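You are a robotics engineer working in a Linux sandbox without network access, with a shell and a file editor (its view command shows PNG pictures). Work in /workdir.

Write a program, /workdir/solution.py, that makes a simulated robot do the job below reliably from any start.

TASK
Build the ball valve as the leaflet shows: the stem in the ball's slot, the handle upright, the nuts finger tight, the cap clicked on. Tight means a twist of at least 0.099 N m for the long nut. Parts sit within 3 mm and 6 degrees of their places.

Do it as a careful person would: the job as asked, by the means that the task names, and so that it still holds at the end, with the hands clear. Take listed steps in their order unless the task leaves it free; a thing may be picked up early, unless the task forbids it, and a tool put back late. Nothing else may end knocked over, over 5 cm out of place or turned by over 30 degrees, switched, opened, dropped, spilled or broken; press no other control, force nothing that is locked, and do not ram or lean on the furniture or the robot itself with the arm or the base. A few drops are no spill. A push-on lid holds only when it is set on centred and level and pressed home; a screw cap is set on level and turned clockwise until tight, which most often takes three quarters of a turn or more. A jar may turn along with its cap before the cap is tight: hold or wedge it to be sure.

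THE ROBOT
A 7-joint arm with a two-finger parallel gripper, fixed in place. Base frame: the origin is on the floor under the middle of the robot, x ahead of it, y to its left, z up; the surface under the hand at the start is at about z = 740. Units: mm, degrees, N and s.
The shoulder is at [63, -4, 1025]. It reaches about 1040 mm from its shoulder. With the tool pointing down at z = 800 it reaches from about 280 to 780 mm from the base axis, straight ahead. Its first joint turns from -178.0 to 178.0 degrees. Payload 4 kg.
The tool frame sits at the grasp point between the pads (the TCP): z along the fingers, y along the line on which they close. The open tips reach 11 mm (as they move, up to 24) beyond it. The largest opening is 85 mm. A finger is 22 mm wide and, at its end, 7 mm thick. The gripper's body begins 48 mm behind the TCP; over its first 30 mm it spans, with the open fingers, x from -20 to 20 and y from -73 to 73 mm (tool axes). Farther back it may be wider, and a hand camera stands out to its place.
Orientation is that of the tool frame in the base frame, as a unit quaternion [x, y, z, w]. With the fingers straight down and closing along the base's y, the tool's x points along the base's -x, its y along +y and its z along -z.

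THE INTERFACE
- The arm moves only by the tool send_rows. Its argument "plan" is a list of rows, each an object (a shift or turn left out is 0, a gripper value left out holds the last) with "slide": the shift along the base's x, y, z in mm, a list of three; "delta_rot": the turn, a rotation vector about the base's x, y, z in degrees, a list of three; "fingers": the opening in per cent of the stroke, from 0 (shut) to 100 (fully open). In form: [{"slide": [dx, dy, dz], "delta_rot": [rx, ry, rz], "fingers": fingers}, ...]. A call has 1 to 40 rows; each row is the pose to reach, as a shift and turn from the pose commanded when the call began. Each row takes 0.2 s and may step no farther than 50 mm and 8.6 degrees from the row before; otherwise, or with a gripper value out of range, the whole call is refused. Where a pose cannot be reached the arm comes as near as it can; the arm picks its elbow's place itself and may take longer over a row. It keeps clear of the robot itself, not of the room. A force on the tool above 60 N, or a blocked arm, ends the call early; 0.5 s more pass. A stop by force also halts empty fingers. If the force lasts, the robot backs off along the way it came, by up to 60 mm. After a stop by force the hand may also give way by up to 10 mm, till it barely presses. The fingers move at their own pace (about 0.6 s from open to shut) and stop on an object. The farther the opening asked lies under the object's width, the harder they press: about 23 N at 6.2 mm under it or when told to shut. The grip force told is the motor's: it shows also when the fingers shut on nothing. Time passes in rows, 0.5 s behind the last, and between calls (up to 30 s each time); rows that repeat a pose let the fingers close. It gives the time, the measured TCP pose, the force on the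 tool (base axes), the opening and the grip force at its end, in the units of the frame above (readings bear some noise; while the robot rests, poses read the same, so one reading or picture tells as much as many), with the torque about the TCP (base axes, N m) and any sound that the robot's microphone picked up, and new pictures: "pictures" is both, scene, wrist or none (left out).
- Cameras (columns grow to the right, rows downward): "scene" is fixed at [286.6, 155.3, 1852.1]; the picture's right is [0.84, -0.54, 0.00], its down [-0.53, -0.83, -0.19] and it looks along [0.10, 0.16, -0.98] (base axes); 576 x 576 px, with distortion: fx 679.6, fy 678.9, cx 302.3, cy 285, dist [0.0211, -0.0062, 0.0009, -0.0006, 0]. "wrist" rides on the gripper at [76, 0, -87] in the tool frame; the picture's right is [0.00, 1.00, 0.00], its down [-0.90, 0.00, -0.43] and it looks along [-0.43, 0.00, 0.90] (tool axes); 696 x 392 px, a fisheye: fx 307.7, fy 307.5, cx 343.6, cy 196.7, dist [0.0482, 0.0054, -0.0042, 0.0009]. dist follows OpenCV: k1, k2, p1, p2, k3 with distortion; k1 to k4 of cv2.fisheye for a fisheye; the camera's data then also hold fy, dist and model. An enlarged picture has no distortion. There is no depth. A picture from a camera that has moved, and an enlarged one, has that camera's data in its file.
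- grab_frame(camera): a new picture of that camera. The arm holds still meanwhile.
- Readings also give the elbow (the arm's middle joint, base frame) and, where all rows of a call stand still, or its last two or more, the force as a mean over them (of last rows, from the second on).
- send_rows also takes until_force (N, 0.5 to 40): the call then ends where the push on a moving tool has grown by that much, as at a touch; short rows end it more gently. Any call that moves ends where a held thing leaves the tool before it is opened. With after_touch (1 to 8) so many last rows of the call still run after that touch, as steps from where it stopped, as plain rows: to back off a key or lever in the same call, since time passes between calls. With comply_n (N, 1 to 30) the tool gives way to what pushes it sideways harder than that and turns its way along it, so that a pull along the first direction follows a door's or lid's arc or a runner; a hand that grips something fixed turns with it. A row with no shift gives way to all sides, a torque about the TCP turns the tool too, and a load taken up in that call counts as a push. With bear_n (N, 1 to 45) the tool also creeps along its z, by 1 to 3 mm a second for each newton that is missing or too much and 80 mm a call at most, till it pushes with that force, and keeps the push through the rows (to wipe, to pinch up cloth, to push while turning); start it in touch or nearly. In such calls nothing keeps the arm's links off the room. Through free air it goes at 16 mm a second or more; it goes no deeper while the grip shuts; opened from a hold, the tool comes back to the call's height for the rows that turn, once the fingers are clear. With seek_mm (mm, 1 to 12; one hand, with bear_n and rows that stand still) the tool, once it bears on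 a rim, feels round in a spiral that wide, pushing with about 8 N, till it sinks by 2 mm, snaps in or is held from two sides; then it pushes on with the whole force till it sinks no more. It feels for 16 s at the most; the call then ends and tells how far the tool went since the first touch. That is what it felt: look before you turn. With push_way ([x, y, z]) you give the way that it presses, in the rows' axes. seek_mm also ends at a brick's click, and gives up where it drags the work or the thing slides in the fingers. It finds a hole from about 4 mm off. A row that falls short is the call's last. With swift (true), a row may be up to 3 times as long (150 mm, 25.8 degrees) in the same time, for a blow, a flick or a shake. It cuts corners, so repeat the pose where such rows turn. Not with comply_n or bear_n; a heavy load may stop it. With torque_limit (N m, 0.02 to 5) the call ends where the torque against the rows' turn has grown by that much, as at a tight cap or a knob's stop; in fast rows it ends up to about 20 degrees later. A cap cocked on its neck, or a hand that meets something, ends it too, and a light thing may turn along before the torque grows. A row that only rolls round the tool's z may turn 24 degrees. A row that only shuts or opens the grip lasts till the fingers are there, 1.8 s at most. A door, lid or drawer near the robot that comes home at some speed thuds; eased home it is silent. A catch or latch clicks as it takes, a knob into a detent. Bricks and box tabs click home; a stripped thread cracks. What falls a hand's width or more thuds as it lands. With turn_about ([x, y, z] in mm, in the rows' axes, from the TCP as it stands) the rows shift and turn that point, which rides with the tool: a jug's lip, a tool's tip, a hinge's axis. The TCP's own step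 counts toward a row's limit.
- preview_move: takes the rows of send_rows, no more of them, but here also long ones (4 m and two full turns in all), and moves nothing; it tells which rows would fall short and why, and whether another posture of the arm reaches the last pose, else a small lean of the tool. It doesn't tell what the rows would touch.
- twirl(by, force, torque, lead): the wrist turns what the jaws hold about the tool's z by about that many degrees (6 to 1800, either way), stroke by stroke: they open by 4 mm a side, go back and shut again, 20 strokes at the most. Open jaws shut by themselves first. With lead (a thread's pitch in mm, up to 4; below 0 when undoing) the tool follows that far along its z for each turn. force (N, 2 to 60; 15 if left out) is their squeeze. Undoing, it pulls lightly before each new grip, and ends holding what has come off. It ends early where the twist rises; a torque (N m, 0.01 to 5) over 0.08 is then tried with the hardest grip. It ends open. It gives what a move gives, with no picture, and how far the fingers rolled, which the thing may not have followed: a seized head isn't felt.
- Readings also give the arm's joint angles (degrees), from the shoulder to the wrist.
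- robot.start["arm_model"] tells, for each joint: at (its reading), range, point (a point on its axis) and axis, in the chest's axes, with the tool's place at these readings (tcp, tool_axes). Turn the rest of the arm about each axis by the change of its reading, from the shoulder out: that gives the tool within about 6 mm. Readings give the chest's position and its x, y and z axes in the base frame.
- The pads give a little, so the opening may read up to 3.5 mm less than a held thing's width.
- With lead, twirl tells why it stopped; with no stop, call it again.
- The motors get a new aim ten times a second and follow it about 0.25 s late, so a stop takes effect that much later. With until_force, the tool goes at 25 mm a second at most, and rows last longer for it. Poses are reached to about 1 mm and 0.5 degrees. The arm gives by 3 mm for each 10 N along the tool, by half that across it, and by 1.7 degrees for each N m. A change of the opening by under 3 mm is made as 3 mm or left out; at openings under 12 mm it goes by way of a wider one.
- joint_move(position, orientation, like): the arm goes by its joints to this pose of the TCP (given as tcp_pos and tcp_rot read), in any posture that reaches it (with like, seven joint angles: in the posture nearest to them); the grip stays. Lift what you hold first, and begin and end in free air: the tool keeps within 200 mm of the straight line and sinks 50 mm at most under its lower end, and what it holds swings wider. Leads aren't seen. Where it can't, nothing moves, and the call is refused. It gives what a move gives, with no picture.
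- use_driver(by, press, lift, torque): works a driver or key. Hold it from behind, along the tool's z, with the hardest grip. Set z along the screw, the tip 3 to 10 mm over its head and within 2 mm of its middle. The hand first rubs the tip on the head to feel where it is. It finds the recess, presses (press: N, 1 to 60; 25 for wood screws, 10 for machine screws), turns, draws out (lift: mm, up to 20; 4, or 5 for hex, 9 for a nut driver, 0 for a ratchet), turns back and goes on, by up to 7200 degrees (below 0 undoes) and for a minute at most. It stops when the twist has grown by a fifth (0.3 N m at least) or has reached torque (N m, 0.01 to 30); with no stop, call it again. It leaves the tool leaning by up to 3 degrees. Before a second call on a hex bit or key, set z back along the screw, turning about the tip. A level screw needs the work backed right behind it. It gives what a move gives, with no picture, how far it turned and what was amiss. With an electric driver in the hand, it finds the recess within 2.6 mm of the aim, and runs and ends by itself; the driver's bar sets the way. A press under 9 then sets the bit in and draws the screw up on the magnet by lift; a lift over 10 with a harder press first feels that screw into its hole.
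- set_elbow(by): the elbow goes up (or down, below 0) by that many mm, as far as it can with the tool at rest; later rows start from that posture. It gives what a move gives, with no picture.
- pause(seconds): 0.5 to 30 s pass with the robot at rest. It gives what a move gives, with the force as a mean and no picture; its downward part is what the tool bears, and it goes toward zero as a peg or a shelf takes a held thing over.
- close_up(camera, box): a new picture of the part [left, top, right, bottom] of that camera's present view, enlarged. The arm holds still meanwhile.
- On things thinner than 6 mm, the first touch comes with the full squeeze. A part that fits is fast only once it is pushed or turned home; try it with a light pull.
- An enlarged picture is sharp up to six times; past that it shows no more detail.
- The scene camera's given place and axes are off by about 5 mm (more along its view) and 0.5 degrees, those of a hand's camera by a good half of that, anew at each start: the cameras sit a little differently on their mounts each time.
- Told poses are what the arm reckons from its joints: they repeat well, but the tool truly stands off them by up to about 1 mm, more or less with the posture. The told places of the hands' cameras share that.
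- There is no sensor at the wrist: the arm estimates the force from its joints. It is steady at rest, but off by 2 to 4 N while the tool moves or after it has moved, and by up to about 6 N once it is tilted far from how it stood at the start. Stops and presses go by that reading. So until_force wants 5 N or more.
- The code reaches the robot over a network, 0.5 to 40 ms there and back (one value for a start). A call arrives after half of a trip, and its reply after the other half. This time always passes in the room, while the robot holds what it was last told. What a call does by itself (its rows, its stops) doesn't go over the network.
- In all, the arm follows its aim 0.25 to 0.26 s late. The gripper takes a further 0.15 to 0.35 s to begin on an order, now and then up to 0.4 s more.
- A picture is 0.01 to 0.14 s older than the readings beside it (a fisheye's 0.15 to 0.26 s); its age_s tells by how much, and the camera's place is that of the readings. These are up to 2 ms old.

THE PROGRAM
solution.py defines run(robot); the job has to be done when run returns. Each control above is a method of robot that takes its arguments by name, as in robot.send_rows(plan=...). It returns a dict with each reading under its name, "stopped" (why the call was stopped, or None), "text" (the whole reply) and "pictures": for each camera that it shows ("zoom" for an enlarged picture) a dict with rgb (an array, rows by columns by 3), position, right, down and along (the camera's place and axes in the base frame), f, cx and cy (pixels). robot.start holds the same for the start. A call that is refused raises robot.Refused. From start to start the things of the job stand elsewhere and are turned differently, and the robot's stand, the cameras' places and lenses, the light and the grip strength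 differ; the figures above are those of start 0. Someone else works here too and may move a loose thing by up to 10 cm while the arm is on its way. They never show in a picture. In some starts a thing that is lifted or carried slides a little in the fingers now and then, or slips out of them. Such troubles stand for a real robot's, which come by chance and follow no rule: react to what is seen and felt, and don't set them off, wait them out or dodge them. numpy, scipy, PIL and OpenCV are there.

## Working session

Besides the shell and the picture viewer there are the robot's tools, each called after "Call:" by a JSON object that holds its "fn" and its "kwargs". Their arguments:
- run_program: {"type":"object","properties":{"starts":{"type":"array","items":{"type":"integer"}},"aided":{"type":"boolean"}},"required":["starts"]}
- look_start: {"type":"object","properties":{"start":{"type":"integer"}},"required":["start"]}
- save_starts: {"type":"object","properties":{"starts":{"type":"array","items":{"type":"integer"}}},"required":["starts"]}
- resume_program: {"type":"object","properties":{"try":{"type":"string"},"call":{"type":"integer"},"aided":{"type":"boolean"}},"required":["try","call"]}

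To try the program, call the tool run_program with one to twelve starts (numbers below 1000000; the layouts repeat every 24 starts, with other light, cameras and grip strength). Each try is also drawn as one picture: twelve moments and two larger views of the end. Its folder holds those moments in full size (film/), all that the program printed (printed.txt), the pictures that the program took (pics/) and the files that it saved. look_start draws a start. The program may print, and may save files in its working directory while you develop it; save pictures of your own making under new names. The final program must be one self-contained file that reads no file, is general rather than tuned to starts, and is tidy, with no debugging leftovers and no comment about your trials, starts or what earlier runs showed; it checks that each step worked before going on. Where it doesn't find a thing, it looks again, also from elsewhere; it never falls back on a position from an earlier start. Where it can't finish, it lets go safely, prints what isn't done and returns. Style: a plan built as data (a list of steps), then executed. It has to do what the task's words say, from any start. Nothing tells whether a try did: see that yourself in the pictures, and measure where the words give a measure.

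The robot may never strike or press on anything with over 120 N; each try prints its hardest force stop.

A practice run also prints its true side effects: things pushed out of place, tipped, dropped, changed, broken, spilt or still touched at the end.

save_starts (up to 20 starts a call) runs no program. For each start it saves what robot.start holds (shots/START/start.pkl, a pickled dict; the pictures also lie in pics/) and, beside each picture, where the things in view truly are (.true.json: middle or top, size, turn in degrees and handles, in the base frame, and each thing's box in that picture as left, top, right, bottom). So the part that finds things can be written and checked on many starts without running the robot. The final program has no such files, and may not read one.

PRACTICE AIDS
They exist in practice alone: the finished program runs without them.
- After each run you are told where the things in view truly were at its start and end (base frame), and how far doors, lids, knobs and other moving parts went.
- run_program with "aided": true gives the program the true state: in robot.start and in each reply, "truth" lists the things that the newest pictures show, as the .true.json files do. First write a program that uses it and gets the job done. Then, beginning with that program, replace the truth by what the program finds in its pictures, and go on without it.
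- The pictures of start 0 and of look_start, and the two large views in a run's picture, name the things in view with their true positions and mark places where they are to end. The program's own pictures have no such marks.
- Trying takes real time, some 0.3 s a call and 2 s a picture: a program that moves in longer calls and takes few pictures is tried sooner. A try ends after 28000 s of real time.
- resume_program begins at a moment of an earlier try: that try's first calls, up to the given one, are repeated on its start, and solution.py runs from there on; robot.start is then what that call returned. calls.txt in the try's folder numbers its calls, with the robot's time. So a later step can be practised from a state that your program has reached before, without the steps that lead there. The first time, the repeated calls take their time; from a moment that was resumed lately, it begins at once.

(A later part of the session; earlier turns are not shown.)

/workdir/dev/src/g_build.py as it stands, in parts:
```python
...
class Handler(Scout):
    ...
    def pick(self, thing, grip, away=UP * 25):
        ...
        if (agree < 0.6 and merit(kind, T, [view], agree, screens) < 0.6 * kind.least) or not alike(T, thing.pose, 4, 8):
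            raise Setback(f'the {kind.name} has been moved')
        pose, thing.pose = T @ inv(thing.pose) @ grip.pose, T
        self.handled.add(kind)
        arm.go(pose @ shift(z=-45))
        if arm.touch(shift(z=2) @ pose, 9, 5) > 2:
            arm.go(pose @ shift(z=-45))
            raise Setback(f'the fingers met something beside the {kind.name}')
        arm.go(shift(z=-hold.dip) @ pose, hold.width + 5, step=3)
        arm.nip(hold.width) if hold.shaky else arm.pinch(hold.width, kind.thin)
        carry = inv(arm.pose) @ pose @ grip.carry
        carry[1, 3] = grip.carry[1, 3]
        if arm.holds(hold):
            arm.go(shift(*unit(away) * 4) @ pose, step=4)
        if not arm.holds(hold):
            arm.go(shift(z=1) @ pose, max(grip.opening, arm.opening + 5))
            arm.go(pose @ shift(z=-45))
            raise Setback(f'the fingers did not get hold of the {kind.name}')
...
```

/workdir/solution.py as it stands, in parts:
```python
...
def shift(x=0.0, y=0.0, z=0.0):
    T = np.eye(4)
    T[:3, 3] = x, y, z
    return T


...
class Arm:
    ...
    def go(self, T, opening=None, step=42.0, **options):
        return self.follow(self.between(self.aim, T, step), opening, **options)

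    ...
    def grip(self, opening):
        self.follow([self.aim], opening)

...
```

```bash
cd /workdir; cat dev/src/h_job.py
```

```text
# ---------------------------------------------------------------- the job

PITCH = 1.25


class Place(NamedTuple):
    """Where a part goes, and how."""
    kind: str
    goal: np.ndarray                # its pose in the fixture's frame
    stops: tuple                    # how far before the goal it is lined up with the thing named by `onto`
    short: float                    # how far before the goal it may be let go
    way: np.ndarray = DOWNWARD      # the way in
    onto: str = 'fixture'
    past: float = 2.5               # how far beyond the goal it is aimed
    lean: float = 12                # how far the hand may lean
    sink: float = None              # the fingertips' depth, if not the usual
    press: tuple = None             # the opening with which the fingers push on it afterwards, and how far its face is from its middle
    tight: bool = False             # it always needs that push
    rim: float = 0                  # the width of the rim on which it has to be centred
    fast: bool = False              # it cannot simply be pulled off again
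    sure: float = 0.4               # the merit with which it has to be seen there

    def askew(self, T):
        """How far a part at T is from being the right side up."""
        return angle_between(KINDS[self.kind].upward(T, self.goal), UP)

    def suits(self, T):
        """Whether a part at T, in the fixture's frame, sits right."""
        if KINDS[self.kind].fold > 4:
            return norm((T - self.goal)[:3, 3]) < 2.3 and angle_between(T[:3, 2], self.goal[:3, 2]) < 5
        return alike(T, self.goal, 2.3, 5)


class Job(Handler):
    def find(self, place):
        """The handiest of the loose parts that suit the place, measured."""
        kind, measured = KINDS[place.kind], []

        def awkward(thing):
            turned = place.askew(thing.pose) // 60
            doubt = 0.25 if turned > 1 and thing not in measured else 1
            flat = kind.thin and thing.place[2] < TABLE + 10
            in_the_way = kind.snags and (norm((thing.place - self.bench.deck)[:2]) < 70 or 15 < place.askew(thing.pose) < 165)
            misses, far = len(self.bench.trouble(thing.place)), norm(thing.place - self.arm.shoulder)
            return turned * doubt + flat / 2 - 4 * in_the_way + misses / 3 + far / 2000

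        self.searches += 1
        for fresh in (False, True) if self.searches % 6 else (True,):
            if fresh:
                self.survey()
            while len(things := [thing for thing in self.bench.loose if thing.kind is kind]) >= (fresh or self.missing[kind.name]):
                thing = min(things, key=awkward)
                if thing in measured:
                    return thing
                if self.locate(thing):
                    measured.append(thing)
        raise Setback(f'no {kind.name} was found')

    def fetch(self, place):
        """Take a part so that it can go to its place; it is set down and taken anew if need be. Returns its pose there."""
        for moves in range(4):
            thing = self.find(place)
            if len(self.bench.trouble(thing.place)) % 5 == 4:
                self.shove(thing)
                continue
            ready = thing.kind.model is not BALL or (place.askew(thing.pose) < 20 and self.find_slot(thing))
            plan = self.plan_fit(thing, place) if ready else None
            if plan:
                return self.take(thing, *plan)
            plan = (moves and place.askew(thing.pose) > 45 and self.plan_aside(thing, place, True)) or self.plan_aside(thing, place)
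            if not plan:
                self.shove(thing)
                raise Setback(f'the {thing.kind.name} cannot be gripped where it lies')
            self.put_down(self.take(thing, *plan))
        raise Setback(f'the {place.kind} cannot be gripped as it has to be')

    def press(self, place, force):
        """Push a part home: down with the fingertips, at four points, or backward with the fingers' sides."""
        arm, fixture, (opening, face) = self.arm, self.bench.fixture, place.press
        way, point = fixture[:3, :3] @ place.way, place.goal[:3, 3] - place.way * face
        upright = place.way is DOWNWARD
        for yaws in ((90, 270), (0, 180)) if upright else ((90,),):
            tips = point if upright else point - [0, 11, 6]
            T = min((fixture @ hand(yaw, 0, tips + UP * fingertip(opening)) for yaw in yaws), key=arm.effort)
            before = shift(*-way * (place.short + 8)) @ T
            self.travel(before, opening)
            arm.go(shift(*way * 3) @ T, step=2, until_force=6)
            arm.push(way, force)
            arm.go(before, step=10)

    def inspect(self, place):
        """Look at a place, from several sides if need be. Returns the part that is seen at or near it, or None."""
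        kind, fixture = KINDS[place.kind], self.bench.fixture
        goal, upright, ahead = fixture @ place.goal, place.way is DOWNWARD, heading(fixture[:3, 1])
        starts = [shift(*fixture[:3, :3] @ place.way * -back) @ goal @ turn(z=yaw) for back in (0, 3, 6, 9)
                  for yaw in {'nut': (0, 15, 30, 45), 'cap': (0, 15, 30, 45), 'body': (0, 90, 180, 270)}.get(kind.name, (0,))]
        spread = (0.05, 0.05, 3, 2, 2, 1) if upright else (0.5, 3, 0.4, 2.5, 2, 1)
        screens = [shape for shape in self.bench.screens() if shape[0] is not kind.model or not alike(shape[1], goal, 1, 1)]
        above = [(42, ahead if kind.model is BALL else None), (30, ahead + 35), (30, ahead - 35)]
        for slant, facing in above if upright else [(35, ahead + 90), (35, ahead - 90), (10, None)]:
            thing = Thing(kind, goal)
            view = self.peek(thing.place, kind.model.radius + 20, slant, facing, thing)
            thing.pose, agree = max((fit(kind.model, T, [view], spread, (2, 1, 0.5), screens, fixture) for T in starts), key=lambda f: f[1])
            if kind.model is BALL:
                thing.pose, contrast = slot_in(view, thing.pose)
                agree *= contrast > 0.4
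            sunk = (thing.pose - goal)[:3, 3] @ fixture[:3, :3] @ place.way > 3
            if not sunk and agree * np.sqrt(1 if kind.paint == 'steel' else view.coat(kind, thing.pose, screens)[1]) > place.sure:
                return thing
        return None

    def screw(self, torque):
        """Turn the nut between the fingers until it takes this twist."""
        for _ in range(4):
            self.arm.twirl(1800, torque, PITCH)
            if 'twist' in (self.arm.state['stopped'] or ''):
                return
        raise Setback('the nut does not get tight')

    def centre(self, place):
        """Close the fingers round a ring and the rim that it lies on, from two sides."""
        arm, width = self.arm, place.rim
        for yaws in ((90, 270), (0, 180)):
            T = min((self.bench.fixture @ hand(yaw, 0, place.goal[:3, 3] + UP * (fingertip(width) - 5)) for yaw in yaws), key=arm.effort)
            self.travel(shift(z=20) @ T, width + 14)
            arm.go(T, step=4, until_force=8)
            arm.grip(width - 2)
            arm.grip(width + 14)
            arm.move(UP * 20, step=10)

    def fit_in(self, place):
        """Fetch a part and leave it at its place."""
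        goal = self.fetch(place)
        self.insert(place, goal)
        if place.kind == 'nut':
            self.screw(0.04)
        self.lost = self.let_go()

    def settle(self, place, thing):
        """Help a part on that has stopped short of its place."""
        if place.kind == 'nut':
            self.tighten(place, 0.06, thing.pose)
        if place.rim:
            self.centre(place)
        if place.press:
            self.press(place, 48 if place.way is DOWNWARD else 25)

    def take_off(self, place, thing):
        """Take a part off the valve, and set it aside."""
        self.bench.measure(thing, [self.peek(thing.place, thing.kind.model.radius + 16, slant, but=thing) for slant in (0, 38)])
        plan = self.plan_fit(thing, place) or self.plan_aside(thing, place)
        if plan:
            self.bench.loose.append(thing)
            self.pick(thing, plan[0], self.bench.fixture[:3, :3] @ place.way * -place.stops[0])
            self.lost = None

    def landed(self, place):
        """The part that last left the fingers, if it has come down at the place and not beside it."""
        lost, goal = self.lost, apply(self.bench.fixture, place.goal[:3, 3])
        if not lost or norm((lost.place - goal)[:2]) > 60:
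            return None
        if lost in self.bench.loose and self.locate(lost):
            if norm((lost.place - goal)[:2]) > 4 or lost.place[2] < goal[2] - 15:
                self.lost = None
                return None
            self.bench.loose.remove(lost)
            if not place.suits(inv(self.bench.fixture) @ lost.pose):
                self.settle(place, lost)
        self.lost = self.inspect(place)
        return self.lost

    def confirm(self, place):
        """See that a part sits right, and help it on if it does not."""
        bench, goal = self.bench, self.bench.fixture @ place.goal
        for tries in (2, 1, 0):
            thing = self.inspect(place)
            if not thing:
                self.drop_at(KINDS[place.kind], goal)
                raise Setback(f'the {place.kind} is not at its place')
            if place.suits(inv(bench.fixture) @ thing.pose):
                break
            if not tries:
                if not place.fast:
                    self.take_off(place, thing)
                raise Setback(f'the {place.kind} does not sit right')
            self.settle(place, thing)
        self.lost, self.searches = None, 0
        bench.built.append(Thing(KINDS[place.kind], goal))
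        self.missing[place.kind] -= 1

    def build(self, place):
        if not self.landed(place):
            self.fit_in(place)
        if place.rim:
            self.centre(place)
        if place.tight:
            self.press(place, 30)
        self.confirm(place)

    def click(self, cock):
        """With the stem right in, the handle stops the cap just before it can catch. So the cap is cocked until it jams on
        the pin, draws the stem out a little, and is pushed home under a load from the side, which keeps the stem out."""
        arm, (side, way) = self.arm, self.bench.fixture[:3, :2].T
        arm.push(way, 9)
        home, pin = arm.aim, apply(arm.aim @ self.held.pose, [0, 0, -4])

        def cocked(share, out):
            clear = 8.5 * np.sin(np.radians(abs(cock) * share))
            return shift(*pin - way * (out + clear)) @ turn(z=cock * share) @ shift(*-pin) @ home

        if 'snap' in arm.heard:
            return
        course = [(0.25, 0), (0.5, 0), (0.75, 0), (1, 0), (1, 0), (1, 1.7), (1, 3.3), (1, 3.3), (0.66, 3.3), (0.33, 3.3), (0, 3.5)]
        arm.follow([cocked(*stage) for stage in course for _ in range(2)])
        arm.bear(side, 24, 30)
        if (arm.pose - home)[:3, 3] @ side > 12:
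            arm.move(way * -14, step=5)
            raise Setback('the cap has come off the pin')
        for _ in range(14):
            if arm.follow([shift(*way * 1.3) @ arm.aim] * 2) or 'snap' in arm.heard or arm.force @ way < -15:
                break
        arm.go(shift(*way * ((arm.pose - home)[:3, 3] @ way)) @ home, step=8)
        self.check_hold()

    def click_on(self, place):
        """Fetch the cap, and keep hold of it until it is heard to catch."""
        arm = self.arm
        thing = 'snap' not in arm.heard and self.landed(place)
        if 'snap' not in arm.heard:
            if thing:
                self.take_off(place, thing)
                raise Setback('the cap only hangs on the pin')
            self.insert(place, self.fetch(place))
            for cock in (15, -15, 18, -18, 20, -20):
                if 'snap' not in arm.heard:
                    self.click(cock)
            arm.push(self.bench.fixture[:3, 1], 12)
            self.lost = self.let_go()
            if 'snap' not in arm.heard:
                raise Setback('the cap did not click')
        self.confirm(place)

    def straighten(self, place, cap):
        """Close the fingers on the handle's upper wing, push the stem home by its cap, and see that the handle stands upright."""
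        arm, width = self.arm, KINDS[place.kind].holds[0].width
        T = self.bench.fixture @ hand(90, 0, place.goal[:3, 3] + [0, -4, 14 + fingertip(width)])
        self.travel(shift(z=30) @ T, width + 18)
        if arm.touch(T, 8, 5) < 4:
            arm.pinch(width, True)
            arm.grip(width + 18)
        arm.move(UP * 30, step=15)
        self.press(cap, 22)
        thing = self.inspect(place)
        if not (thing and place.suits(inv(self.bench.fixture) @ thing.pose)):
            raise Setback(f'the {place.kind} is not upright')

    def tighten(self, place, torque, nut=None):
        arm, (hold, *_) = self.arm, KINDS['nut'].holds
        goal = self.bench.fixture @ place.goal
        point = goal[:3, 3] + UP * (0 if nut is None else (nut - goal)[2, 3])
        T = min((pinching(point, heading(goal[:3, 0]) + yaw, 0, hold.sink, hold.width) for yaw in range(45, 360, 90)), key=arm.effort)
        self.travel(shift(z=16) @ T, 23)
        if arm.touch(T, 8, 4) > 3:
            raise Setback('the fingers do not go over the nut')
        self.screw(torque)
        arm.move(UP * 30, step=15)

    def withdraw(self):
        self.travel(self.arm.within(self.bench.fixture @ hand(90, 0, (0, -120, 330))), STROKE)

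    def recover(self):
        """Put down whatever is held, as level as it can be."""
        if self.held:
            kind, carry = self.held.kind, self.held.pose
            tops = [(carry @ S)[:3, :3] @ rest[2, :3] for rest in kind.rests for S in kind.twins]
            level = min((tilt_for(up) for up in tops if abs(up[1]) < 0.2), key=abs, default=0)
            grip, spots = self.grip._replace(carry=carry), self.bench.free_spots(self.arm.pose[:3, 3], self.arm.shoulder)
            pose = next((Q for fall in (0, 2, 4, 7, 11, 16, 25) for tilt in (np.clip(level, -50, 50), 0)
                         for Q in self.spare_poses(self.held, grip, tilt, ROOMS[1], spots, fall)), None)
            if pose is None:
                raise Setback(f'there is no place to put the {kind.name} down')
            self.put_down(pose)


NUTS = [Place('nut', shift(x, y, 110.7), (17,), 13.5, lean=2, past=-6, fast=True) for x, y in STUDS]
CROSSWISE = [NUTS[k] for k in (0, 3, 1, 2)]
WING = Place('handle', shift(0, -60.4, 62.1) @ FRONTWARD, (22, 11), 2, BACKWARD, 'stem', lean=56, press=(12, 4.1), sure=0.33)
TIP = Place('cap', shift(0, -71.9, 61.8) @ FRONTWARD, (13,), 2.5, BACKWARD, 'stem', lean=56, press=(0, 7.45), fast=True, sure=0.35)
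PLAN = [
    ('find the fixture and the parts', Job.set_up),
    ('lower seal', Job.build, Place('seal', shift(z=39.2), (85, 14), 10.5, lean=2, press=(52, 1.35), tight=True)),
    ('lower seat, cup up', Job.build, Place('seat', shift(z=45.3), (80, 10), 2.5, press=(30, 5.45), sure=0.52)),
    ('ball, slot to the front', Job.build, Place('ball', shift(z=62.8), (75, 14), 2, sure=0.25)),
    ('centre body', Job.build, Place('body', shift(z=62.8), (80, 40), 2.5, press=(52, 21.8), sure=0.35)),
    ('stem', Job.build, Place('stem', shift(0, -45.2, 62.8) @ FRONTWARD, (36,), 2.2, BACKWARD, 'body', past=0.3, lean=56,
                              press=(0, 28.1), sure=0.35)),
    ('upper seat, cup down', Job.build, Place('seat', shift(z=80) @ UPTURNED, (50, 15), 6, sink=-1, press=(26, 5.45), sure=0.45)),
    ('upper seal', Job.build, Place('seal', shift(z=86), (40, 8), 5.5, lean=2, rim=59.6)),
    ('upper end', Job.build, Place('end', shift(z=96.3), (45, 28), 5.5, press=(52, 0.4), tight=True, sure=0.33)),
    *[(f'washer {k + 1}', Job.build, Place('washer', shift(x, y, 97.7), (22,), 8, press=(10, 1), sure=0.52))
      for k, (x, y) in enumerate(STUDS)],
    *[(f'nut {k + 1}', Job.build, nut) for k, nut in enumerate(CROSSWISE)],
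    *[(f'nut {k + 1} to {torque} N m', Job.tighten, nut, torque) for torque in (0.12, 0.16) for k, nut in enumerate(CROSSWISE)],
    ('gland ring', Job.build, Place('ring', shift(0, -51.1, 62.4) @ FRONTWARD, (33, 21), 2, BACKWARD, 'stem', lean=56, press=(14, 5.07))),
    ('handle', Job.build, WING),
    ('cap, clicked on', Job.click_on, TIP),
    ('handle upright', Job.straighten, WING, TIP),
    ('take the hand away', Job.withdraw),
]
ATTEMPTS = 24


def attempt(job, title, action, *details):
    """Do one step, starting afresh after each setback. Returns whether it is done."""
    for _ in range(ATTEMPTS):
        try:
            job.recover()
            action(job, *details)
            return True
        except (Setback, job.robot.Refused, ArithmeticError, ValueError, cv2.error) as setback:
            print(f'{title}: {setback}')
    return False


def execute(job, plan):
    for done, step in enumerate(plan):
        if not attempt(job, *step):
            if job.bench:
                attempt(job, *plan[-1])
            print('Not done:', '; '.join(title for title, *_ in plan[done:]))
            return
    print('The valve is built.')


def run(robot):
    job = Job(robot)
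    job.missing = Counter(details[0].kind for _, action, *details in PLAN if action in (Job.build, Job.click_on))
    execute(job, PLAN)
```

```bash
cd /workdir; cat dev/src/d_arm.py
```

```text
# ---------------------------------------------------------------- the arm

STROKE = 85.0
UP = np.array([0.0, 0.0, 1.0])


def hand(yaw, tilt=0.0, position=(0, 0, 0)):
    """The tool pointing down, its camera looking along `yaw`, its fingers leaning that way by `tilt`."""
    return shift(*position) @ turn(z=yaw) @ turn(y=180 - tilt)


def lean(T):
    """The rotation vector that tips the tool from straight down to where it points."""
    return unit(cross(-UP, T[:3, 2])) * angle_between(-UP, T[:3, 2])


def tilt_for(up):
    """The hand's tilt at which this direction of the tool frame points up."""
    return round(np.degrees(np.arctan2(-up[0], -up[2])), 1)


def hand_yaw(T):
    return heading((turn(*-lean(T)) @ T)[:3, 1]) - 90


def fingertip(opening):
    """How far the fingertips reach beyond the TCP."""
    return np.sqrt(57.5 ** 2 - (opening / 2 - 5.6) ** 2) - 33.0


def pinching(point, yaw, tilt, sink, width):
    """The tool pose whose pads close on the point, with their lowest corner `sink` under it."""
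    T, slope = hand(yaw, tilt), np.radians(abs(tilt))
    inward = np.clip(0.6 * sink / max(np.tan(slope), 1e-6), 4, 11)
    under = point - UP * (sink - inward * np.sin(slope))
    return placed(T, under - apply(T, [np.sign(tilt) * (11 - inward), 0, fingertip(width)]))


def between_pads(points, width):
    """Whether the pads, this far apart, bear on some of these points of the tool frame."""
    return ((abs(points[:, 0]) < 10) & (abs(points[:, 1]) > width / 2 - 1.5) & (points[:, 2] < fingertip(width) - 1.5)).any()


@lru_cache(None)
def gripper(opening):
    """The hand's shape in the tool frame."""
    t, h = fingertip(opening), opening / 2
    finger = [(11, h, h + 7.5, t - 38, t), (8, h, h + 12, t - 38, t - 14), (14, h + 1, h + 30, t - 56, t - 35),
              (20, min(h + 1, max(0.6 * h, 9)), h + 14, -50, t - 39)]
    return Model([*[box(-x, x, *sorted((side * a, side * b)), z0, z1) for x, a, b, z0, z1 in finger for side in (-1, 1)],
                  box(-20, 20, -h - 14, h + 14, -98, -48), box(-14, 14, -0.45 * h - 56, 0.45 * h + 56, -102, -48),
                  box(-44, 44, -44, 44, -260, -97), box(-62, -36, -16, 16, -120, -76), box(40, 85, -46, 46, -160, -118),
                  slab(outline(4, 16), -32, 0, at=shift(76, 0, -87) @ turn(y=-25.5))], 4.0)


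class Arm:
    """Moves the tool and takes the hand camera's pictures. `aim` is the pose last commanded."""

    def __init__(self, robot):
        self.robot = robot
        self.state = robot.start
        self.aim = self.pose
        self.mount, self.heard = np.eye(4), ''
        self.wide = robot.start['pictures']['wrist']
        self.camera = inv(self.pose) @ View(self.wide).told
        model = robot.start['arm_model']
        joints = robot.start['chest position'] + np.array([*model['point'], model['tcp']]) @ np.array(robot.start['chest axes'])
        self.shoulder = np.r_[joints[0, :2], joints[1, 2]]
        self.upper, self.fore, self.hand = norm(np.diff(joints[1::2], axis=0))

    @property
    def pose(self):
        T = shift(*self.state['tcp_pos'])
        T[:3, :3] = Rotation.from_quat(self.state['tcp_rot']).as_matrix()
        return T

    @property
    def opening(self):
        return self.state['opening']

    @property
    def force(self):
        return np.array(self.state['wrist_force'])

    @property
    def shape(self):
        return gripper(int(np.clip(round(self.opening), 0, STROKE))), self.pose

    @property
    def twisted(self):
        """Whether the shoulder has come to face away from the hand."""
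        return abs(wrap(self.state['joint angles'][0] - heading(self.wrist(self.pose)))) > 135

    def wrist(self, T):
        """The wrist's middle, from the shoulder."""
        return T[:3, 3] - self.hand * T[:3, 2] - self.shoulder

    def elbow(self, T):
        """The highest place of the elbow, from the shoulder."""
        wrist = self.wrist(T)
        way, along = unit(wrist), (self.upper ** 2 - self.fore ** 2 + wrist @ wrist) / (2 * norm(wrist))
        return way * along + unit(UP - way * way[2]) * np.sqrt(max(self.upper ** 2 - along ** 2, 0))

    def within(self, T):
        """The pose, moved toward the robot or away from it as far as its reach demands."""
        wrist = self.wrist(T)
        out = np.clip(norm(wrist[:2]), 215, np.sqrt((self.upper + self.fore - 14) ** 2 - wrist[2] ** 2))
        return shift(*unit(wrist[:2]) * out - wrist[:2]) @ T

    def bend(self, T):
        """The wrist's bend in degrees; below 0 where it is bent the unusual way."""
        forearm, axis = unit(self.wrist(T) - self.elbow(T)), T[:3, 2]
        usual = cross(forearm, axis) @ unit(cross(UP, self.wrist(T)))
        return angle_between(forearm, axis) if forearm @ axis < 0 < usual else np.degrees(np.arcsin(usual))

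    def reaches(self, T):
        return norm((self.within(T) - T)[:3, 3]) < 0.01 and 12 < self.bend(T) < 108

    def roll(self, T):
        """About the last joint's angle that this pose takes."""
        return wrap(180 + hand_yaw(T) - heading(self.wrist(T)))

    def swing(self, T):
        """The turn of the hand that leads to T without winding the last joint past its end."""
        now, joint = self.aim, self.state['joint angles'][6]
        wound = joint + wrap(self.roll(now) - joint)
        goal = min(self.roll(T) + np.array([-360, 0, 360]), key=lambda a: abs(a - wound) + 16 * max(abs(a) - 175, 0))
        return goal - wound + wrap(heading(self.wrist(T)) - heading(self.wrist(now)))

    def effort(self, T):
        """How awkward the pose is for the arm; about 1 is worth avoiding."""
        sideways = abs(T[:3, 2] @ unit(cross(UP, self.wrist(T))))
        return max(abs(self.roll(T)) - 140, 0) / 40 + abs(self.swing(T)) / 300 + 1.5 * sideways + max(28 - self.bend(T), 0) / 4

    @staticmethod
    def between(A, B, step=42.0, swing=None):
        """Poses from A to B, a row apart."""
        yaw, tipped, tipping, way = hand_yaw(A), lean(A), lean(B) - lean(A), B[:3, 3] - A[:3, 3]
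        swing = wrap(hand_yaw(B) - yaw) if swing is None else swing + wrap(hand_yaw(B) - yaw - swing)
        n = int(max(1, np.ceil(norm(way) / step), np.ceil((abs(swing) + norm(tipping)) / 8)))
        return [placed(turn(*tipped + tipping * s) @ hand(yaw + swing * s), A[:3, 3] + way * s) for s in np.arange(1, n + 1) / n]

    def note(self, reply):
        self.state = reply
        self.heard += reply['text'].partition('heard:')[2].partition('\n')[0]

    def follow(self, poses, opening=None, **options):
        """Go through these poses. Returns why the arm stopped short, or None."""
        fingers = {} if opening is None else {'fingers': float(np.clip(opening / STROKE * 100, 0, 100))}
        while poses:
            turned = np.cumsum([norm(rotvec(b @ inv(a))) for a, b in zip([self.aim] + poses, poses)])
            n = min(40, int((turned < 170).sum()))
            plan = [{'slide': (T - self.aim)[:3, 3].tolist(), 'delta_rot': rotvec(T @ inv(self.aim)).tolist(), **fingers}
                    for T in poses[:n]]
            self.note(self.robot.send_rows(plan=plan, **options))
            if self.state['stopped'] or 'out of reach' in self.state['text']:
                self.aim = self.pose
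                return self.state['stopped'] or 'out of reach'
            self.aim, poses = poses[n - 1], poses[n:]
        return None

    def go(self, T, opening=None, step=42.0, **options):
        return self.follow(self.between(self.aim, T, step), opening, **options)

    def move(self, way, opening=None, step=42.0, **options):
        return self.go(shift(*way) @ self.aim, opening, step, **options)

    def grip(self, opening):
        self.follow([self.aim], opening)

    def pinch(self, width, thin):
        """Close on a part: first just up to it, so that the fingers do not strike it."""
        self.grip(width - 0.4)
        self.grip(min(width - 3.7, self.opening - 3.2) if thin else 0)

    def nip(self, width):
        """Close on a flat part until it is just felt; a harder grip with the pads' very ends squeezes it out."""
        under, level = 0.7, self.pose[2, 3]
        for tries in (3, 2, 1, 0):
            self.follow([self.aim] * 3, width - under)
            force, risen = self.state['grip_force'], self.pose[2, 3] > level + 1.4
            under += 0.5 * (force < 1.1)
            if 1.1 <= force < 6 or under > 2 or risen or not tries:
                break
            self.grip(width + 5)

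    def holds(self, hold):
        return abs(self.opening - hold.width + 0.5) < 3.5 and self.state['grip_force'] > 0.4

    def unwind(self):
        """Rise, and go by the joints to the arm's plain posture."""
        self.go(self.within(placed(self.pose, np.r_[self.pose[:2, 3], self.shoulder[2] + 60])))
        bearing = heading(self.pose[:3, 3] - self.shoulder)
        T = hand(bearing + 180, 0, self.shoulder + apply(turn(z=bearing), [420, 0, 80]))
        self.state = self.robot.joint_move(position=T[:3, 3].tolist(), orientation=Rotation.from_matrix(T[:3, :3]).as_quat().tolist(),
                                           like=[float(bearing), 20, 0, 75, 0, 85, 0])
        self.aim = self.pose

    def touch(self, T, force, step):
        """Go toward T until something is met; a first stop may be the force reading's drift. Returns how far short it is."""
        if self.go(T, step=step, until_force=force) and norm((self.pose - T)[:3, 3]) > 4:
            self.go(T, step=2, until_force=force)
        return norm((self.pose - T)[:3, 3])

    def bear(self, way, force, most=45):
        """From a touch, push along `way` with this force, aiming at `most` so far."""
        for _ in range(8):
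            missing = force + self.force @ way
            step = min(missing / 2.6, 6, most)
            if missing < 3 or step < 0.5 or self.move(way * step, step=2):
                break
            most -= step

    def push(self, way, force):
        """Bear on something; then ease off, staying where the push has led."""
        self.bear(way, force)
        self.move(way * min((self.pose - self.aim)[:3, 3] @ way, 0), step=5)

    def twirl(self, degrees, torque, lead):
        self.state = self.robot.twirl(by=degrees, force=15, torque=torque, lead=lead)
        self.aim = self.pose

    def rest_elbow(self):
        """In free air: bring the elbow back up, and the aim back to where the tool is."""
        low = self.shoulder[2] + self.elbow(self.pose)[2] - self.state['elbow'][2]
        if low > 15 and abs(self.roll(self.pose)) < 160:
            self.state = self.robot.set_elbow(by=float(low + 10))
        if norm((self.aim - self.pose)[:3, 3]) > 1.2 or norm(rotvec(self.aim @ inv(self.pose))) > 0.6:
            self.aim = self.pose

    def look(self, point, half):
        """An enlarged picture of what lies within `half` mm of the point, once the arm has come to rest."""
        self.note(self.robot.pause(seconds=0.6))
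        lens, pose = View(self.wide), self.pose @ self.camera
        u, v = lens.project(point, pose @ self.mount)
        height, width = lens.rgb.shape[:2]
        size = np.clip(half / norm(point - pose[:3, 3]) * self.wide['f'], width / 12, height / 2 - 1)
        u, v = np.clip(u, size, width - size), np.clip(v, size, height - size)
        reply = self.robot.close_up(camera='wrist', box=[float(c) for c in (u - size, v - size, u + size, v + size)])
        return View(reply['pictures']['zoom'], self.mount, [self.shape])

    def viewing(self, point, distance, yaw, tilt):
        """The tool pose that has the point on the camera's axis."""
        T = hand(yaw, tilt)
        return placed(T, point - apply(T @ self.camera, [0, 0, distance]))
```

```bash
cd /workdir; python3 - <<'E'
p='dev/src/g_build.py'
s=open(p).read()
a="        arm.go(shift(z=-hold.dip) @ pose, hold.width + 5, step=3)\n"
b="        arm.grip(hold.width + 5)\n        arm.go(shift(z=-hold.dip) @ pose, step=3)\n"
assert s.count(a)==1
open(p,'w').write(s.replace(a,b))
E
cat dev/src/*.py > solution.py; python3 -c "import solution; print('ok')"; awk 'length>140' solution.py | head; grep -n "dbg\|print(" solution.py | head; python3 -m pyflakes solution.py 2>&1 | head; cd dev; time timeout 400 python3 t38.py cap,ring 2 2>&1 | tail -20
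```

```text
ok
1852:            print(f'{title}: {setback}')
1861:            print('Not done:', '; '.join(title for title, *_ in plan[done:]))
1863:    print('The valve is built.')
python3.13: No module named pyflakes
gland ring rest 0 (33,-76)F (-116,33)aF 2s
gland ring rest 1 (104,33)aF (86,-123)aF 7s
cap, clicked on rest 0 (-48,-45)sF (-90,4)sF 6s
cap, clicked on rest 1 (28,-53)saF (115,7)aF 3s
cap, clicked on rest 2 (45,-52)aF (53,-25)saF 4s
real	0m22.031s
user	0m22.053s
sys	0m0.036s
```

```bash
cd /workdir; rm -rf src_057; cp -r dev/src src_057
```

```text
(no output)
```

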